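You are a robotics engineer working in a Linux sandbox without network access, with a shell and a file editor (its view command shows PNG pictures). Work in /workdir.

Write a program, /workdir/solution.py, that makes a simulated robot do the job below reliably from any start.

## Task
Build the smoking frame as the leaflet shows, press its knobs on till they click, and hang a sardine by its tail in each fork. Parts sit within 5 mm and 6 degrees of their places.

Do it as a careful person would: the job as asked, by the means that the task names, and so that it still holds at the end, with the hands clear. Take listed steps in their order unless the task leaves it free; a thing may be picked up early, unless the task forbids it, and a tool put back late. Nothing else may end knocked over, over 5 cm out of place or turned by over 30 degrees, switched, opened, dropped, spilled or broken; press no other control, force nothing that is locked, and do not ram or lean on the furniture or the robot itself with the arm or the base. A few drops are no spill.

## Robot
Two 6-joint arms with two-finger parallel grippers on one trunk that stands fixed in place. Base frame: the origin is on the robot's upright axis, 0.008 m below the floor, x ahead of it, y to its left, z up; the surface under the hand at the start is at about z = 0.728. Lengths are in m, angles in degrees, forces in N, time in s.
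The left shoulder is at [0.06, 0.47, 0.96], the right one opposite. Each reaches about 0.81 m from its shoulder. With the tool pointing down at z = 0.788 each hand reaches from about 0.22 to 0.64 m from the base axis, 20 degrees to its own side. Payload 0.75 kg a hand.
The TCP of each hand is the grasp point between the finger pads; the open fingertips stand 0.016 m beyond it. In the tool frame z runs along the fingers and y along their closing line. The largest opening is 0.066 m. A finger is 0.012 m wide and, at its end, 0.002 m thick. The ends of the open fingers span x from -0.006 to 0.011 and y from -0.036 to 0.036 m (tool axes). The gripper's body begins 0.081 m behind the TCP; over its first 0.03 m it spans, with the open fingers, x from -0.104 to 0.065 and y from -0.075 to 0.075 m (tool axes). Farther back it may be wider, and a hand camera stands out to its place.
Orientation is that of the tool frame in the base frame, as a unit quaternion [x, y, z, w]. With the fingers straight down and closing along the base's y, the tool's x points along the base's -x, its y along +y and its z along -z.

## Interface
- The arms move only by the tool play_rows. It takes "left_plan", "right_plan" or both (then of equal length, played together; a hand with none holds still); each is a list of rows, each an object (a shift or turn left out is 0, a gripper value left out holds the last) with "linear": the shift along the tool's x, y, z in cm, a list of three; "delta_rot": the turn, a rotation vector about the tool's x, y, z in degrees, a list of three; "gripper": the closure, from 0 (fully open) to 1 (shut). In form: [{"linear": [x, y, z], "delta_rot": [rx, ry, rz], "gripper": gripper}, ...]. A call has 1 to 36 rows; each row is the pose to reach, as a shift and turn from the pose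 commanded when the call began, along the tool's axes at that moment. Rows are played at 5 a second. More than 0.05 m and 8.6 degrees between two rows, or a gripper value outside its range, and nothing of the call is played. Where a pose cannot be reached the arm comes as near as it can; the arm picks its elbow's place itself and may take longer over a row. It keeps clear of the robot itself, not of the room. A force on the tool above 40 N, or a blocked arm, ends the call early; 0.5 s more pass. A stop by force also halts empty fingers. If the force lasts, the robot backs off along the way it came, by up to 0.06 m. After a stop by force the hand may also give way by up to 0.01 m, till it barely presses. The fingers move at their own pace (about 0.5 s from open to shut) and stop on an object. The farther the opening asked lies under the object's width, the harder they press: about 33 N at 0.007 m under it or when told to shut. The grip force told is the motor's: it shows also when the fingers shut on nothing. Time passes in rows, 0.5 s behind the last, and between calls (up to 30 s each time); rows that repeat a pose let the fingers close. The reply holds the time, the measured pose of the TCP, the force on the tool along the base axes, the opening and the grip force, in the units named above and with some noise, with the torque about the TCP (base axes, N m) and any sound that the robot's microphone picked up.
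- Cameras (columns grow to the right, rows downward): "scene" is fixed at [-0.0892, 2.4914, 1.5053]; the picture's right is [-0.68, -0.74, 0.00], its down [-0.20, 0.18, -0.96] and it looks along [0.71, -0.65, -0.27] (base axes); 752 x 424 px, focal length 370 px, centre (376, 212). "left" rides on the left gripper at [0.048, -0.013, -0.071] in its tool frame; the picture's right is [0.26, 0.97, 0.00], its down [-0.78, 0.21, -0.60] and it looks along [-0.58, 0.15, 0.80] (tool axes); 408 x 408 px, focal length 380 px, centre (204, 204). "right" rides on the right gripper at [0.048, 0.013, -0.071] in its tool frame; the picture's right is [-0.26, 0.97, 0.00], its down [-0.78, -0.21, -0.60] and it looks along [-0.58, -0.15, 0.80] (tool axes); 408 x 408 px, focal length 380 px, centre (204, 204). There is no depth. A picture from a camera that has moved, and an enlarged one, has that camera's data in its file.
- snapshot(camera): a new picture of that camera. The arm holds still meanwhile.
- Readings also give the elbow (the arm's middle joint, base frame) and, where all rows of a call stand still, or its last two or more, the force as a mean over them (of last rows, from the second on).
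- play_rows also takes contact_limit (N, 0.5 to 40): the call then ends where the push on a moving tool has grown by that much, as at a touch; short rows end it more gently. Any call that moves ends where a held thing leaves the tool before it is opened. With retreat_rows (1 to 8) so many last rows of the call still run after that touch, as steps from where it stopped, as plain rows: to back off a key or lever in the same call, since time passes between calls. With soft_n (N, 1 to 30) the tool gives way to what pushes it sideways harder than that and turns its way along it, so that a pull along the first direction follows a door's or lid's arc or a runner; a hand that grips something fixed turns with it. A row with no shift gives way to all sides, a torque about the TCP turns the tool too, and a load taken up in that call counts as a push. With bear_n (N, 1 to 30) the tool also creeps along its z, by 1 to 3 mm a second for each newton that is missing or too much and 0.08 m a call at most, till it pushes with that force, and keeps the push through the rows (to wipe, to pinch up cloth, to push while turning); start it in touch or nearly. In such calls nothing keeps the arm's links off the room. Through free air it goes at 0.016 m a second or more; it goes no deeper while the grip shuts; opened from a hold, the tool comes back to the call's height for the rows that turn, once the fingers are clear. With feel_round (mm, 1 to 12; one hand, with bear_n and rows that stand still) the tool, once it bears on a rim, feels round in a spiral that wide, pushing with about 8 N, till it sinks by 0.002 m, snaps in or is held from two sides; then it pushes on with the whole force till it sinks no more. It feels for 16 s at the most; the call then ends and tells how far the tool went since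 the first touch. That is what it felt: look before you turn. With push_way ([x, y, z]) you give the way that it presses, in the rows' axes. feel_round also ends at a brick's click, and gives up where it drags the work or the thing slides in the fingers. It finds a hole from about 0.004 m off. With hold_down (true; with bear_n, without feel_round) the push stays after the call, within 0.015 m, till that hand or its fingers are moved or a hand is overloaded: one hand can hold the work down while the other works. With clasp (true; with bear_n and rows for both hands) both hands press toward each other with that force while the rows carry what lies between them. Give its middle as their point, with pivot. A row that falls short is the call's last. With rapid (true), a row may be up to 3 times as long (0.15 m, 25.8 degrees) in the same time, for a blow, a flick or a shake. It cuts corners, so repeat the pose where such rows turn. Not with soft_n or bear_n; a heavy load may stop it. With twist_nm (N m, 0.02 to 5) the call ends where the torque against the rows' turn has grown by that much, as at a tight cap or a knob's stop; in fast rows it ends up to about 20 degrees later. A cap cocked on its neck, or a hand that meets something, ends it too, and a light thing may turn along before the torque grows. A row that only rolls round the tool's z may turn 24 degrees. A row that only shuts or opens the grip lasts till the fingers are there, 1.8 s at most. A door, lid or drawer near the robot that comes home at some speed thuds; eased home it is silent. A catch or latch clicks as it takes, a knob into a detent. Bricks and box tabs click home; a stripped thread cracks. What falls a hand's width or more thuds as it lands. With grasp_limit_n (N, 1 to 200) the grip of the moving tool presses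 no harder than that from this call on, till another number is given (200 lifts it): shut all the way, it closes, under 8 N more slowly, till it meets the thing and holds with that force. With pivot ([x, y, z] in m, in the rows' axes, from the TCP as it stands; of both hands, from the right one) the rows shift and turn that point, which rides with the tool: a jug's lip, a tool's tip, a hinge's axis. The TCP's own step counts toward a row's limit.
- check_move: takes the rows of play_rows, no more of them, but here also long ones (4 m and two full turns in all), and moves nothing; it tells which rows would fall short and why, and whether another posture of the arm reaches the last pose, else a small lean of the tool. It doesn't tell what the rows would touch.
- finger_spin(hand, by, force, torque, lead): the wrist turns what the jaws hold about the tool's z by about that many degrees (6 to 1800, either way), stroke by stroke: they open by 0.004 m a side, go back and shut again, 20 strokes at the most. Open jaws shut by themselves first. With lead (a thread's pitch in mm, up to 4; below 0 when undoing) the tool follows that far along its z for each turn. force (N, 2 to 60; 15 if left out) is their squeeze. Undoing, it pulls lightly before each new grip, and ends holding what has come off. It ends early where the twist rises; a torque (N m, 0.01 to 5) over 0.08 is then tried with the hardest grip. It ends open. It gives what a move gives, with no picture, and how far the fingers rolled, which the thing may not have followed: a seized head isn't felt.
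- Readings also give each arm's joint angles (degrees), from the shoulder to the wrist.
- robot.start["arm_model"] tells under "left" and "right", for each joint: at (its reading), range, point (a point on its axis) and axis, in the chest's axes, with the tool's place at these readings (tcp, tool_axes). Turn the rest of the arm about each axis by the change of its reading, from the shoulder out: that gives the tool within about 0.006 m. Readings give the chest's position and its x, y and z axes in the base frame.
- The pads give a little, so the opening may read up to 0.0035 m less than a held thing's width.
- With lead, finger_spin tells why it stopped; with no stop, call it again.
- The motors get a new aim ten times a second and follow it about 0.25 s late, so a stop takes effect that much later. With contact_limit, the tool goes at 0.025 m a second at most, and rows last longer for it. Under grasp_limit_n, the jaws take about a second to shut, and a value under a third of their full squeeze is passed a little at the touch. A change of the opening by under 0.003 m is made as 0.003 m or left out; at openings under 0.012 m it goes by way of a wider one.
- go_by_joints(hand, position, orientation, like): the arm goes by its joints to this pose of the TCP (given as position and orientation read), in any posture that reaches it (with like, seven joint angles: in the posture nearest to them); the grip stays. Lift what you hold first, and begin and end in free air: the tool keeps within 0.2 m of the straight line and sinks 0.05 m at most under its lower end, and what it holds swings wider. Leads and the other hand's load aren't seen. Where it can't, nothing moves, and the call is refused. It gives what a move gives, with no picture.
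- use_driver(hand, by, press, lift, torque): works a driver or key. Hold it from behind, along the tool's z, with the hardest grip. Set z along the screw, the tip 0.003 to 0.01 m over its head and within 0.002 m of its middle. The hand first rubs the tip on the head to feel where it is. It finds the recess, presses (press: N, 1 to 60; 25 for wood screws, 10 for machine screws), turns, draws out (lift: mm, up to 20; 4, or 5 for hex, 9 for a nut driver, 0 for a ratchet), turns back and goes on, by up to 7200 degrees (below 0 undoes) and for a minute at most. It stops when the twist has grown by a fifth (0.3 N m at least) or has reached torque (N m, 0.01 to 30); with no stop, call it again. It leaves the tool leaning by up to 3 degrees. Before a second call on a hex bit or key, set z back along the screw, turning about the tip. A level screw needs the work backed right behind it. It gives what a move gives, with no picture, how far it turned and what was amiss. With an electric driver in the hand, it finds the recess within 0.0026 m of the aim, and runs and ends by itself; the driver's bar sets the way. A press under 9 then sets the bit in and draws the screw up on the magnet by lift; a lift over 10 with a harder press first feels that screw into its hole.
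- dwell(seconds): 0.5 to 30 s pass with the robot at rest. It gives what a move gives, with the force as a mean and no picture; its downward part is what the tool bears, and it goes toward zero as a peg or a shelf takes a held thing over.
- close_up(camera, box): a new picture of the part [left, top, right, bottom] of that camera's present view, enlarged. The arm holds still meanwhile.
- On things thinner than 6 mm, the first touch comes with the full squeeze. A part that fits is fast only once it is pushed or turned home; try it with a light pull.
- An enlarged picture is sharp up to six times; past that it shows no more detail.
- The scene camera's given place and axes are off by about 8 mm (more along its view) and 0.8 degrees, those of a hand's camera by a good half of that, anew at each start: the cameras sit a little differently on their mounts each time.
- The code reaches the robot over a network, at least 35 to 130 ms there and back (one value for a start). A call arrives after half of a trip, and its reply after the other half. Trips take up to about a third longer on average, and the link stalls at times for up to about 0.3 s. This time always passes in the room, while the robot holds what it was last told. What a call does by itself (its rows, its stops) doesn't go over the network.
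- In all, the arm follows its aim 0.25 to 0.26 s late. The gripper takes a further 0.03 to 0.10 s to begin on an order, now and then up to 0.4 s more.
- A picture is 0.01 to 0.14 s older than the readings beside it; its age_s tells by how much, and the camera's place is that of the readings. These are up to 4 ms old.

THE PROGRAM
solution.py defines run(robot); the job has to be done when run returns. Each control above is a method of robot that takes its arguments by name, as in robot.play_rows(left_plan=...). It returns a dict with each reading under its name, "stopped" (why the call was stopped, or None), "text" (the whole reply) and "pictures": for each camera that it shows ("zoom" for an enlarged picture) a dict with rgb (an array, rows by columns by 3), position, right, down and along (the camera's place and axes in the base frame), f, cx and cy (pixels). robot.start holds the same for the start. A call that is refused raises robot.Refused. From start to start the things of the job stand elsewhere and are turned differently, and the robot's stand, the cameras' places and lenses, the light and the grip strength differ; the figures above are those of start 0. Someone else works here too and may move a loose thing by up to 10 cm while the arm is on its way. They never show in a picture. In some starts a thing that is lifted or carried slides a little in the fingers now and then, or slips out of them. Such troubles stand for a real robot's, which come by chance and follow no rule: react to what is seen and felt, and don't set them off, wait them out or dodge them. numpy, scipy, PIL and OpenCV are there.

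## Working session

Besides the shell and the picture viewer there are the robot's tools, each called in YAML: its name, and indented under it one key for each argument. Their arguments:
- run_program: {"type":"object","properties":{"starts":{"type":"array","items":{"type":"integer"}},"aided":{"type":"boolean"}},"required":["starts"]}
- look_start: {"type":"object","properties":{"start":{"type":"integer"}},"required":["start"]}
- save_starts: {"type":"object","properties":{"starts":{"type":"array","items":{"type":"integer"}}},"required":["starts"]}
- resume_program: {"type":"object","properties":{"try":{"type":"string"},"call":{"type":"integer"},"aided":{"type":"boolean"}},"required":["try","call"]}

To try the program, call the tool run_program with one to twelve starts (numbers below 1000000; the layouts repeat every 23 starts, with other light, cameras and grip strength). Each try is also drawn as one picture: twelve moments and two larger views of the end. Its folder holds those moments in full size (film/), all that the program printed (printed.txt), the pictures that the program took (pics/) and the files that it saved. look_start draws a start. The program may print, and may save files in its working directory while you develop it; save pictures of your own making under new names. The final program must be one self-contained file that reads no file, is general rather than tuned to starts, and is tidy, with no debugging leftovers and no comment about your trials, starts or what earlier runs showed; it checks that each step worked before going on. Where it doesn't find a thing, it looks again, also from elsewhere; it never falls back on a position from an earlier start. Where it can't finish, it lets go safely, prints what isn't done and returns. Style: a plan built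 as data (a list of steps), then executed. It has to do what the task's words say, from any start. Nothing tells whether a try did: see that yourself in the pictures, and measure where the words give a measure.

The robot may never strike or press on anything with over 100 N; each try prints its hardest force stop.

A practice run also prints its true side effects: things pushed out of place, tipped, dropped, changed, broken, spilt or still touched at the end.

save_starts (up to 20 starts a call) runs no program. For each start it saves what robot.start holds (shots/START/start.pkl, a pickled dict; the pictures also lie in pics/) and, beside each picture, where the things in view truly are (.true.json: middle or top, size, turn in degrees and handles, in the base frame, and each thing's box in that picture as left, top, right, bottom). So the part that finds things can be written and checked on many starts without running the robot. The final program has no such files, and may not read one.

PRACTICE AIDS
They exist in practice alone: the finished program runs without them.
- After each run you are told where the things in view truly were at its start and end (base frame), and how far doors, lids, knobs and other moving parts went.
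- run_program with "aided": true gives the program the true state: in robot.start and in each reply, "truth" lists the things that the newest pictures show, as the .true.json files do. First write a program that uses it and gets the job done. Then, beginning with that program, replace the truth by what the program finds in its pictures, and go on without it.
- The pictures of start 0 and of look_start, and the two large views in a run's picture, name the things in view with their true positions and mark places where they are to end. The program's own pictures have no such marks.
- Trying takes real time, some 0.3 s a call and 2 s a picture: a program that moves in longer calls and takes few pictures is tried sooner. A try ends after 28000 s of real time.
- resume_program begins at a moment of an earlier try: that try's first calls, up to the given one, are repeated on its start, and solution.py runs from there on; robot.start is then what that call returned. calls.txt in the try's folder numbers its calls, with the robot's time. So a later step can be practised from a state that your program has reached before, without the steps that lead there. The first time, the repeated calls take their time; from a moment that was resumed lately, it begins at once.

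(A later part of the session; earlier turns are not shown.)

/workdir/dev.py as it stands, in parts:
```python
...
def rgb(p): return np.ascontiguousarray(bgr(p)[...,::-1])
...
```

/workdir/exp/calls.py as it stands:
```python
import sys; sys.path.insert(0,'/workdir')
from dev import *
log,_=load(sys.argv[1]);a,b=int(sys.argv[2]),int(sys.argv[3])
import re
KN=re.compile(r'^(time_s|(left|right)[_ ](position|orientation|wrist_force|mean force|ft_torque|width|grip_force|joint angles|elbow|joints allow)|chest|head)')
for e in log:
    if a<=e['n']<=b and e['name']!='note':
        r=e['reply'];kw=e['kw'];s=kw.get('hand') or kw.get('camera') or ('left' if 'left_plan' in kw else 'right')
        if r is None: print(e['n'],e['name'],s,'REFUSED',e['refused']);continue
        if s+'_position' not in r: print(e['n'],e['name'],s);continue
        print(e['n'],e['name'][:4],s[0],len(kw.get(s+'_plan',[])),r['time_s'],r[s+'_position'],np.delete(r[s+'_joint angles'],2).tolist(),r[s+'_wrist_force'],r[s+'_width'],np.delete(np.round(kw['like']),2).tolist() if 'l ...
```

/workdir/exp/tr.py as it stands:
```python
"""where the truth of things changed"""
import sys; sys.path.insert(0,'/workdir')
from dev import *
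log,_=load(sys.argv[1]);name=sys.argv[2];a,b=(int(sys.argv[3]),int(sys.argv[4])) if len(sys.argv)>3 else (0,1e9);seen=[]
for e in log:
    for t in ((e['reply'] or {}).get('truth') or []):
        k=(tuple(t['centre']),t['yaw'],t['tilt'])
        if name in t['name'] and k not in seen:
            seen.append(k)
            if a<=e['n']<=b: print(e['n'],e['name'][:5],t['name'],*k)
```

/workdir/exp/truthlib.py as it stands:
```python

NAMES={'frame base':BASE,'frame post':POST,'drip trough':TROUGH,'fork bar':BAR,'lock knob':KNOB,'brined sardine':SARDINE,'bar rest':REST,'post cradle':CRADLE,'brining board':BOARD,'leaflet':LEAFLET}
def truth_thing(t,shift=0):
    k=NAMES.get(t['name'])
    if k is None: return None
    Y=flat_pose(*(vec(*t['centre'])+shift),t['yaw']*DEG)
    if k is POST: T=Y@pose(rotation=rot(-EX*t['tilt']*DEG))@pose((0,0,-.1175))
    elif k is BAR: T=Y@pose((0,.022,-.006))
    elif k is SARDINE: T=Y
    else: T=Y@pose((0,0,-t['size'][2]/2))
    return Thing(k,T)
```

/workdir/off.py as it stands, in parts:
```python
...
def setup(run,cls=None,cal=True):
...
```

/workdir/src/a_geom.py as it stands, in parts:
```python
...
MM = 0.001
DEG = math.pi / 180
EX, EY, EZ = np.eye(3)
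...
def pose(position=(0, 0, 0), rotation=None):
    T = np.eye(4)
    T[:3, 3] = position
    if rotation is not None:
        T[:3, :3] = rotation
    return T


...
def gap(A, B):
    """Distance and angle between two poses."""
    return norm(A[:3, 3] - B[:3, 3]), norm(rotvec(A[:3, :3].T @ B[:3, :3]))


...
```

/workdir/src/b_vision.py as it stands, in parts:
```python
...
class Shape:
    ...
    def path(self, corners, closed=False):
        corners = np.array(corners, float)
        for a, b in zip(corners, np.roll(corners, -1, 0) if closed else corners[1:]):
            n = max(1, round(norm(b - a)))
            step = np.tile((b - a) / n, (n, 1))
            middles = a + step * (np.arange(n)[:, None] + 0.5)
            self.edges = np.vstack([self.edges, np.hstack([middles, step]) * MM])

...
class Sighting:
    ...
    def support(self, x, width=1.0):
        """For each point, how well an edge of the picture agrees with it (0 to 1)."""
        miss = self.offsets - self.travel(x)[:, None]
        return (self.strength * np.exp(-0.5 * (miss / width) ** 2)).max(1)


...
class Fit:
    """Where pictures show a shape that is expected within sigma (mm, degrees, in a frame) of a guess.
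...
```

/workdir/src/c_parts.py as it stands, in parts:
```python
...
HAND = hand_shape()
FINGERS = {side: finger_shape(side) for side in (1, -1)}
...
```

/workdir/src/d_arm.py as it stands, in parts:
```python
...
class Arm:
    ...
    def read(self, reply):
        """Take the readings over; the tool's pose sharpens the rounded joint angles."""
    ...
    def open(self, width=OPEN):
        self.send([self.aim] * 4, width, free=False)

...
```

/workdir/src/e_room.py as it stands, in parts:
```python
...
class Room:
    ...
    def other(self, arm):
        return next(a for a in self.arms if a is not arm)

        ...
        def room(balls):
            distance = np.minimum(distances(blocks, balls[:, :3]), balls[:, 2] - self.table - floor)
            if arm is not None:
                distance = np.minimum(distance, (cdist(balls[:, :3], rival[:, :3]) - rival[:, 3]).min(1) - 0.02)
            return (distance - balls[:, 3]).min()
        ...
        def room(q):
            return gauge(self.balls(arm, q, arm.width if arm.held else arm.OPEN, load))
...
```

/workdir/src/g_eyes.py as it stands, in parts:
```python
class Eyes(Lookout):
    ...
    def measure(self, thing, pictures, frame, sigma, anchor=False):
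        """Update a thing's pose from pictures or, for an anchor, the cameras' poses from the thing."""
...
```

View /workdir/my/a.png

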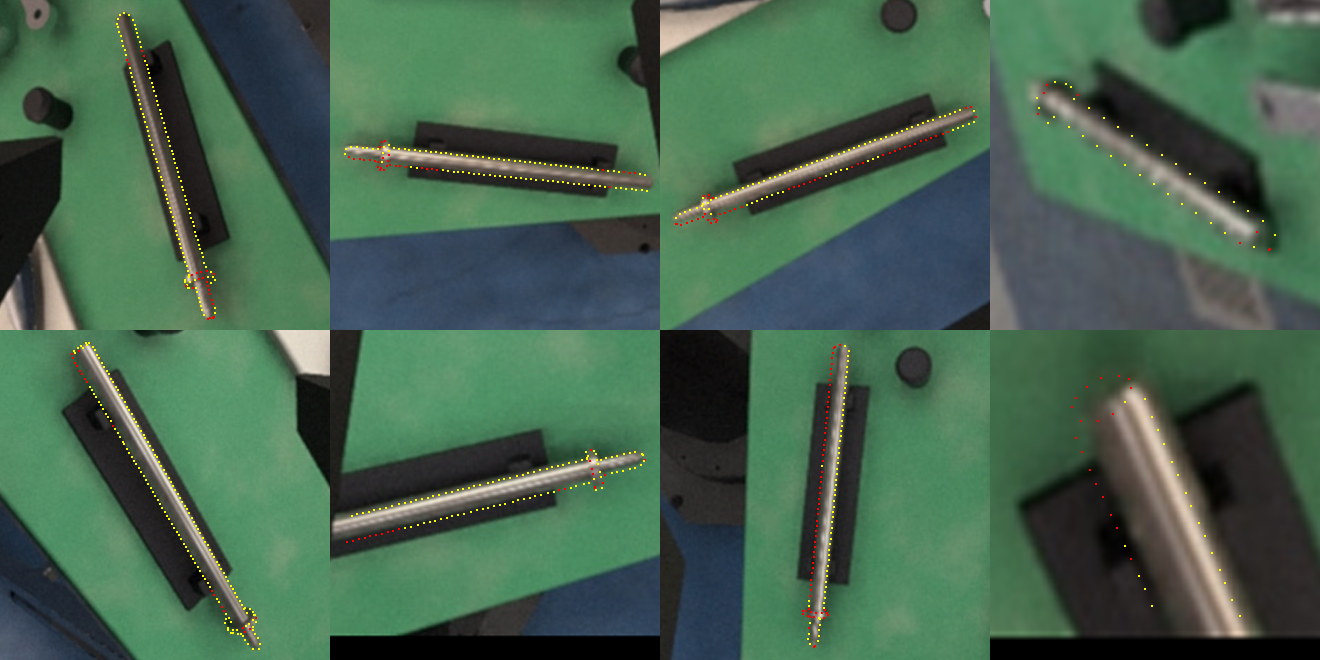

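```bash
cd /workdir && grep -v "settle" runs/021_start1/out.txt | tail -14 | cut -c1-150; python3 exp/tr.py 021_start1 trough; python3 exp/calls.py 021_start1 238 250 | cut -c1-200; cat runs/021_start1/printed.txt | tail -5 | cut -c1-600
```

```text
         ~~~~^^^
  File "solution.py", line 1954, in run
    for s in J.frame.steps: J.do(s)
                            ~~~~^^^
  File "solution.py", line 1892, in do
    self.put(choice.arm, step, choice.put)
    ~~~~~~~~^^^^^^^^^^^^^^^^^^^^^^^^^^^^^^
  File "solution.py", line 1870, in put
    arm.line(tools()[-3])
    ~~~~~~~~^^^^^^^^^^^^^
  File "solution.py", line 1030, in line
    raise Trouble("a straight move is out of reach")
<run_path>.Trouble: a straight move is out of reach

0 start drip trough (0.414, 0.168, 0.728) -97.0 0
0 start drip trough (0.416, -0.042, 0.728) -96.0 0
192 play_ drip trough (0.407, 0.138, 0.728) -97.0 0
196 play_ drip trough (0.408, 0.138, 0.728) -97.0 0
197 play_ drip trough (0.407, 0.138, 0.812) -97.0 0
198 play_ drip trough (0.524, 0.13, 0.769) -90.0 0
199 play_ drip trough (0.525, 0.131, 0.769) -90.0 0
205 play_ drip trough (0.524, 0.133, 0.742) -90.0 0
206 play_ drip trough (0.525, 0.131, 0.745) -90.0 0
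207 play_ drip trough (0.526, 0.128, 0.742) -90.0 1
208 play_ drip trough (0.527, 0.128, 0.741) -90.0 1
211 play_ drip trough (0.527, 0.129, 0.74) -90.0 2
229 play_ drip trough (0.42, -0.04, 0.729) -96.0 1
230 play_ drip trough (0.414, -0.058, 0.807) -96.0 1
231 play_ drip trough (0.523, -0.023, 0.772) -90.0 12
232 play_ drip trough (0.524, -0.023, 0.772) -90.0 12
239 play_ drip trough (0.527, 0.133, 0.739) -90.0 2
239 play_ drip trough (0.526, -0.019, 0.757) -87.0 17
240 play_ drip trough (0.526, -0.018, 0.757) -86.0 17
241 play_ drip trough (0.525, -0.018, 0.757) -87.0 17
242 play_ drip trough (0.526, 0.134, 0.74) -90.0 2
242 play_ drip trough (0.525, -0.019, 0.757) -87.0 17
246 play_ drip trough (0.527, 0.134, 0.74) -90.0 2
246 play_ drip trough (0.526, -0.018, 0.757) -87.0 16
247 play_ drip trough (0.527, 0.135, 0.742) -89.0 0
247 play_ drip trough (0.526, -0.018, 0.756) -87.0 15
249 play_ drip trough (0.527, 0.135, 0.739) -89.0 2
249 play_ drip trough (0.517, -0.026, 0.76) -85.0 16
238 close_up left
239 play r 11 506.1 [0.5225, -0.0177, 0.7724] [43.4, 60.3, 48.9, 4.2, 49.3, -53.2] [1.3, -0.1, 8.2] 0.0532  
240 play r 3 507.3 [0.5221, -0.0175, 0.7724] [43.3, 60.3, 49.0, 4.7, 49.2, -53.9] [-1.5, -3.3, 6.9] 0.0532  
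241 play r 3 508.4 [0.5219, -0.0174, 0.7724] [43.3, 60.4, 48.7, 4.8, 49.7, -53.6] [-1.0, -3.2, 7.3] 0.0532  
242 play r 3 509.6 [0.5221, -0.0175, 0.7723] [43.3, 60.4, 48.7, 4.6, 49.6, -53.3] [-0.8, -2.3, 9.9] 0.0532  
243 play r 3 510.7 [0.5223, -0.0175, 0.7723] [43.3, 60.4, 48.7, 4.5, 49.6, -53.1] [1.5, 0.4, 10.8] 0.0532  
244 play r 3 511.9 [0.5223, -0.0175, 0.7722] [43.3, 60.5, 48.5, 4.6, 49.8, -53.2] [-1.2, -2.4, 11.0] 0.0532  
245 play r 3 513.0 [0.5223, -0.0174, 0.7721] [43.3, 60.6, 48.4, 4.7, 49.8, -53.4] [1.8, -0.2, 11.9] 0.0532  
246 play r 3 514.2 [0.5225, -0.0176, 0.7719] [43.2, 60.9, 47.8, 5.0, 50.4, -53.5] [1.1, 1.0, 12.9] 0.0532  
247 play r 10 516.8 [0.5233, -0.0171, 0.77] [43.3, 60.7, 48.8, 4.6, 48.7, -53.0] [-0.4, -1.6, 17.3] 0.0535  
248 play r 5 518.3 [0.5231, -0.0171, 0.77] [43.3, 60.7, 48.6, 4.4, 49.0, -52.8] [5.2, 2.0, 12.2] 0.0535  
249 play r 7 520.2 [0.514, -0.0242, 0.7743] [43.6, 59.3, 49.9, 3.6, 51.9, -52.8] [6.4, 4.7, -5.4] 0.0535  
250 play l 6 522.5 [0.2505, -0.0588, 0.9482] [90.2, 41.3, 78.5, -81.1, 76.6, -104.2] [0.5, -6.3, -2.2] 0.0659  
    ~~~~~~~~^^^^^^^^^^^^^
  File "solution.py", line 1030, in line
    raise Trouble("a straight move is out of reach")
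<run_path>.Trouble: a straight move is out of reach
```

```bash
cd /workdir && grep -A40 "the trough at -86" runs/021_start1/out.txt | head -34 | cut -c1-150; python3 exp/tr.py 021_start1 base;  python3 exp/calls.py 021_start1 186 197 | cut -c1-200;python3 exp/calls.py 021_start1 222 231 | cut -c1-200
```

```text
the trough at -86 mm along the frame ('left', np.float64(0.9), array([ 35.,  58.,  55.,  -0.,  67., -55.])) call 187
    fit 193 trough [ -4.5 -10.1  -1.1  -0.    0.    0.1] [0.77] [-0.04 -0.03]
    settle 0 0.82
    settle 0 0.18
    shut 53.2
    fit 204 base [-0.8  0.2  1.  -0.   0.   0. ] [0.78 0.65 0.68 0.68] [ 0.18 -0.03 -0.04 -0.01]
    fit 204 trough [ 0.8  1.2 -0.7  0.2 -0.1 -0.2] [0.77 0.55 0.38 0.59] [0. 0. 0. 0.]
  hover off 0.6 0.4
    settle 1 0.6
   lag 3.3 [-1.7562  1.5485 -3.3225] [-7.4  6.5  3.7]
    fit 210 base [ 1.1  0.5 -1.9  0.  -0.  -0. ] [0.77 0.66] [0.06 0.03]
    fit 210 trough [-0.6 -0.1 -0.4 -1.1 -0.   0.4] [0.52 0.48] [-0.  0.]
  end off [4.5495 1.7488]
    fit 220 base [ 0.9  1.6 -2.2  0.   0.  -0. ] [0.77 0.72 0.81 0.64] [-0.04  0.16 -0.14 -0.16]
    fit 220 trough [-0.7  0.6 -2.6 -1.9  1.8  0.1] [0.55 0.57 0.79 0.63] [ 0.  0. -0.  0.]
  sits [1.7592 1.6399 2.6263] 2.3482308563044256
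the trough at +86 mm along the frame ('right', np.float64(3.6), array([ 44.,  61.,  49.,   3.,  51., -50.])) call 220
    fit 226 trough [ 0.3  1.1 -0.7 -0.   0.  -0.1] [0.9] [ 0.03 -0.  ]
    settle 0 0.63
    settle 0 0.68
    shut 53.2
    fit 238 base [ 0.3 -1.1 -1.7  0.   0.   0.1] [0.68 0.74 0.58 0.78] [-0.03 -0.03  0.03 -0.21]
    fit 238 trough [ 1.6 -0.5 -0.4 -0.3  0.4  0.3] [0.83 0.84 0.9  0.82] [-0.01 -0.   -0.02 -0.  ]
  hover off 2.0 0.5
    settle 7 3.3
   lag 12.2 [ -4.2816  -2.2229 -12.1598] [-0.4 -1.6 17.3]
    fit 255 base [ 0.6 -1.1 -1.8  0.   0.   0. ] [0.67 0.72 0.71 0.87] [ 0.03 -0.15 -0.06 -0.01]
    fit 255 trough [  0.3   0.6  -2.8  -2.5 -14.7  -1.1] [0.83 0.9  0.85 0.85] [-0.01  0.   -0.    0.01]
  hover off 15.1 13.8
Traceback (most recent call last):
  File "solution.py", line 1982, in run
    try: _run(L)
         ~~~~^^^
  File "solution.py", line 1954, in run
0 start frame base (0.536, 0.065, 0.735) -90.0 0
186 close_up left
187 close_up left
188 play r 8 399.8 [0.5696, -0.2538, 0.9576] [23.6, 16.0, 113.0, 7.2, -13.7, -5.8] [0.5, 1.2, -3.2] 0.0659  
189 go_b r 0 400.8 [0.57, -0.2881, 0.9812] [19.7, 11.0, 111.4, 7.0, -2.0, -6.3] [-0.2, 1.3, -3.4] 0.0659 [20.0, 9.0, 110.0, 7.0, -2.0, -6.0] 
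190 go_b r 0 401.8 [0.5642, -0.3274, 1.0142] [15.3, 5.3, 109.5, 6.8, 9.7, -6.4] [0.1, 0.1, -2.1] 0.0659 [15.0, 4.0, 108.0, 6.0, 10.0, -6.0] 
191 play r 17 405.8 [0.2791, -0.5274, 1.21] [-15.6, -34.7, 94.9, 1.1, 93.8, -3.0] [0.4, 1.2, -2.6] 0.0659  
192 play l 12 408.7 [0.4139, 0.1619, 0.8042] [41.1, 34.2, 90.4, -0.1, 54.1, -56.5] [4.5, -4.4, -1.8] 0.0659  
193 snapshot left
194 play l 10 411.6 [0.4102, 0.1523, 0.7637] [42.1, 39.3, 90.2, 0.5, 49.0, -55.7] [-2.9, 3.2, 1.5] 0.0659  
195 play l 9 414.0 [0.4092, 0.1522, 0.7428] [42.4, 41.9, 90.2, -0.2, 46.5, -55.3] [-1.0, 1.4, 1.6] 0.0659  
196 play l 6 415.9 [0.4091, 0.1521, 0.7428] [42.4, 41.9, 90.2, -0.2, 46.5, -55.3] [-1.4, 1.9, 2.7] 0.0532  
197 play l 15 419.5 [0.408, 0.1532, 0.8262] [42.3, 32.2, 89.1, 0.1, 57.6, -55.7] [-0.1, 0.4, -4.1] 0.0532  
222 play r 8 469.6 [0.4871, -0.0901, 0.8756] [40.2, 28.0, 107.4, -18.6, -13.3, -101.9] [-3.2, -2.6, 0.7] 0.0659  
223 go_b r 0 470.6 [0.4926, -0.093, 0.8577] [41.0, 29.9, 102.5, -11.9, -1.6, -91.7] [-3.5, -3.7, 0.8] 0.0659 [41.0, 29.0, 102.0, -11.0, -2.0, -92.0] 
224 go_b r 0 471.6 [0.4857, -0.089, 0.8386] [42.1, 32.3, 97.4, -5.3, 9.8, -81.5] [-3.3, -3.7, 0.9] 0.0659 [42.0, 32.0, 96.0, -5.0, 10.0, -81.0] 
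225 play r 12 474.5 [0.414, -0.0548, 0.803] [46.2, 40.8, 79.9, 12.6, 46.6, -47.3] [-1.7, -2.2, 0.6] 0.0659  
226 snapshot right
227 play r 10 477.4 [0.4159, -0.0454, 0.7633] [46.7, 46.6, 77.4, 13.4, 43.5, -47.9] [-4.5, -3.8, 2.4] 0.0659  
228 play r 9 479.8 [0.4176, -0.0401, 0.7434] [47.1, 49.8, 75.3, 12.9, 42.3, -47.5] [-3.4, -4.7, 1.8] 0.0659  
229 play r 6 481.7 [0.42, -0.038, 0.7439] [47.2, 49.8, 75.3, 13.0, 41.4, -47.4] [0.3, 0.9, 2.4] 0.0532  
230 play r 15 485.3 [0.4139, -0.0557, 0.8225] [46.3, 38.9, 79.1, 11.6, 49.5, -46.1] [4.5, 5.3, -3.1] 0.0532  
231 play r 9 487.7 [0.5198, -0.0207, 0.788] [43.3, 58.7, 48.8, 4.1, 52.3, -52.6] [-6.8, -4.8, 1.5] 0.0532  
```

```bash
cd /workdir && cat > exp/refit.py <<'EOF'
import os; os.environ['OMP_NUM_THREADS']='1';os.environ['OPENBLAS_NUM_THREADS']='1'
import sys; sys.path.insert(0,'/workdir')
from off import *
exec(open('exp/truthlib.py').read())
KN={k.name:k for k in NAMES.values()}
def crop(s,x,size=330,plain=False):
    s.measure(x,4);sup=s.support(x,1.5);k=size/s.picture.size[0]
    im=cv2.resize(np.ascontiguousarray(s.picture.rgb[...,::-1]),(size,size),interpolation=cv2.INTER_AREA)
    for a,g in zip(s.at,sup):
        u,v=np.round(a*k).astype(int)
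        if not plain: im[v:v+1,u:u+1]=(0,255,255) if g>0.4 else (0,0,255)
    return im
def records(run):
    L,log,P=setup(run,Eyes);PN={p.n:p for p in P}
    for e in log:
        r=e['kw']
        if e['name']=='note' and 'fit' in r:
            def make(r=r):
                ps=[copy.copy(PN[n]) for n in r['pics']]
                for p,c in zip(ps,r['cams']): p.wobble=r.get('wobble',0.11*DEG if gap(p.camera,c)[0]<1e-4 else 0.01*DEG);p.camera=c
                T,w=r['tools'][L.room.other(ps[0].arm).side]
                return ps,[(HAND,T)]+[(FINGERS[s],T@pose((0,s*w/2,0))) for s in FINGERS]+[(KN[n].shape,X) for n,X in r['things'] if KN[n].shape.solids]
            yield e['n'],r,make
if __name__=='__main__':
  for run in sys.argv[1:]:
    for n,r,make in records(run):
        ps,sc=make();k=KN[r['fit']];F=Fit(k.shape,ps,r['guess'],r['frame'],r['sigma'],sc)
        W=[Fit(k.shape,ps,r['guess']@pose(d*.025),r['frame'],r['sigma'],sc) for d in(EX,EZ)]
        print(run,n,k.name,len(ps),f'{F.score:.2f} mean {np.mean(F.scores):.2f} wrong',[f'{w.score:.2f}/{gap(w.pose,F.pose)[0]/MM:.0f}' for w in W],flush=True)
EOF
(python3 exp/refit.py 017 > my/o1.txt &  python3 exp/refit.py 021_start1 021_start2 > my/o2.txt; wait); cat my/o1.txt my/o2.txt
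```

```text
017 122 post 1 0.80 mean 0.86 wrong ['0.10/17', '0.15/22']
017 141 base 4 0.81 mean 0.42 wrong ['0.14/24', '0.17/27']
017 141 post 4 0.79 mean 0.81 wrong ['0.19/23', '0.20/20']
017 154 base 2 0.71 mean 0.38 wrong ['0.22/31', '0.26/26']
017 154 post 2 0.74 mean 0.81 wrong ['0.30/21', '0.09/23']
017 164 base 4 0.76 mean 0.39 wrong ['0.11/24', '0.08/26']
017 164 post 4 0.79 mean 0.81 wrong ['0.22/16', '0.12/26']
017 171 post 1 0.77 mean 0.81 wrong ['0.13/12', '0.14/22']
017 187 base 4 0.80 mean 0.41 wrong ['0.15/25', '0.23/25']
017 187 post 4 0.82 mean 0.79 wrong ['0.10/9', '0.13/23']
017 193 base 4 0.76 mean 0.40 wrong ['0.16/24', '0.19/25']
017 193 post 4 0.79 mean 0.76 wrong ['0.19/21', '0.13/20']
017 202 base 2 0.77 mean 0.41 wrong ['0.14/21', '0.54/29']
017 202 post 2 0.80 mean 0.80 wrong ['0.41/17', '0.13/20']
017 216 base 4 0.83 mean 0.42 wrong ['0.83/1', '0.14/31']
017 216 post 4 0.81 mean 0.82 wrong ['0.25/17', '0.13/26']
017 223 trough 1 0.71 mean 0.82 wrong ['0.19/21', '0.10/27']
017 237 base 4 0.71 mean 0.79 wrong ['0.05/25', '0.21/27']
017 237 trough 4 0.82 mean 0.82 wrong ['0.13/27', '0.20/13']
017 245 base 2 0.67 mean 0.68 wrong ['0.09/22', '0.30/26']
017 245 trough 2 0.81 mean 0.83 wrong ['0.64/29', '0.06/25']
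017 255 base 4 0.73 mean 0.77 wrong ['0.10/22', '0.19/24']
017 255 trough 4 0.87 mean 0.86 wrong ['0.24/25', '0.22/26']
017 261 trough 1 0.82 mean 0.87 wrong ['0.65/25', '0.10/27']
017 273 base 4 0.73 mean 0.76 wrong ['0.06/18', '0.21/26']
017 273 trough 4 0.84 mean 0.87 wrong ['0.15/18', '0.20/22']
017 286 base 2 0.66 mean 0.77 wrong ['0.14/21', '0.24/26']
017 286 trough 2 0.75 mean 0.78 wrong ['0.05/25', '0.20/24']
017 297 base 4 0.72 mean 0.75 wrong ['0.28/37', '0.28/21']
017 297 trough 4 0.83 mean 0.84 wrong ['0.14/27', '0.28/21']
021_start1 118 post 1 0.80 mean 0.85 wrong ['0.09/17', '0.15/22']
021_start1 132 base 4 0.68 mean 0.36 wrong ['0.12/21', '0.22/29']
021_start1 132 post 4 0.73 mean 0.77 wrong ['0.21/22', '0.07/23']
021_start1 139 base 2 0.65 mean 0.35 wrong ['0.54/15', '0.21/29']
021_start1 139 post 2 0.75 mean 0.83 wrong ['0.15/29', '0.10/22']
021_start1 149 base 4 0.67 mean 0.36 wrong ['0.14/21', '0.10/31']
021_start1 149 post 4 0.76 mean 0.81 wrong ['0.23/14', '0.30/31']
021_start1 158 post 1 0.76 mean 0.81 wrong ['0.13/12', '0.14/22']
021_start1 174 base 4 0.74 mean 0.40 wrong ['0.14/23', '0.17/20']
021_start1 174 post 4 0.61 mean 0.77 wrong ['0.23/22', '0.23/26']
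021_start1 180 base 2 0.72 mean 0.39 wrong ['0.23/23', '0.17/26']
021_start1 180 post 2 0.77 mean 0.78 wrong ['0.24/23', '0.09/22']
021_start1 187 base 4 0.73 mean 0.38 wrong ['0.14/24', '0.19/24']
021_start1 187 post 4 0.69 mean 0.78 wrong ['0.22/16', '0.09/25']
021_start1 193 trough 1 0.67 mean 0.77 wrong ['0.71/21', '0.20/29']
021_start1 204 base 4 0.66 mean 0.69 wrong ['0.07/25', '0.17/19']
021_start1 204 trough 4 0.10 mean 0.57 wrong ['0.82/20', '0.06/23']
021_start1 210 base 2 0.40 mean 0.71 wrong ['0.18/23', '0.15/24']
021_start1 210 trough 2 0.16 mean 0.50 wrong ['0.74/21', '0.10/24']
021_start1 220 base 4 0.55 mean 0.73 wrong ['0.15/25', '0.14/26']
021_start1 220 trough 4 0.30 mean 0.63 wrong ['0.79/22', '0.19/28']
021_start1 226 trough 1 0.85 mean 0.90 wrong ['0.68/24', '0.11/28']
021_start1 238 base 4 0.50 mean 0.69 wrong ['0.22/19', '0.25/29']
021_start1 238 trough 4 0.84 mean 0.85 wrong ['0.20/14', '0.20/22']
021_start1 255 base 4 0.62 mean 0.74 wrong ['0.18/20', '0.30/22']
021_start1 255 trough 4 0.86 mean 0.86 wrong ['0.07/18', '0.41/15']
021_start2 124 post 1 0.80 mean 0.84 wrong ['0.13/13', '0.13/23']
021_start2 138 base 4 0.72 mean 0.38 wrong ['0.14/25', '0.14/28']
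021_start2 138 post 4 0.76 mean 0.78 wrong ['0.19/12', '0.13/16']
021_start2 146 base 2 0.74 mean 0.38 wrong ['0.27/30', '0.20/27']
021_start2 146 post 2 0.62 mean 0.74 wrong ['0.10/23', '0.33/27']
021_start2 156 base 4 0.73 mean 0.37 wrong ['0.12/24', '0.08/26']
021_start2 156 post 4 0.70 mean 0.79 wrong ['0.17/17', '0.26/20']
021_start2 165 post 1 0.78 mean 0.84 wrong ['0.15/19', '0.15/21']
021_start2 179 base 4 0.67 mean 0.35 wrong ['0.14/23', '0.21/22']
021_start2 179 post 4 0.74 mean 0.80 wrong ['0.18/23', '0.12/25']
021_start2 190 base 2 0.65 mean 0.33 wrong ['0.33/32', '0.52/27']
021_start2 190 post 2 0.67 mean 0.78 wrong ['0.23/27', '0.12/23']
021_start2 201 base 4 0.66 mean 0.36 wrong ['0.13/21', '0.18/27']
021_start2 201 post 4 0.72 mean 0.78 wrong ['0.23/17', '0.31/28']
021_start2 210 trough 1 0.15 mean 0.40 wrong ['0.06/17', '0.08/31']
```

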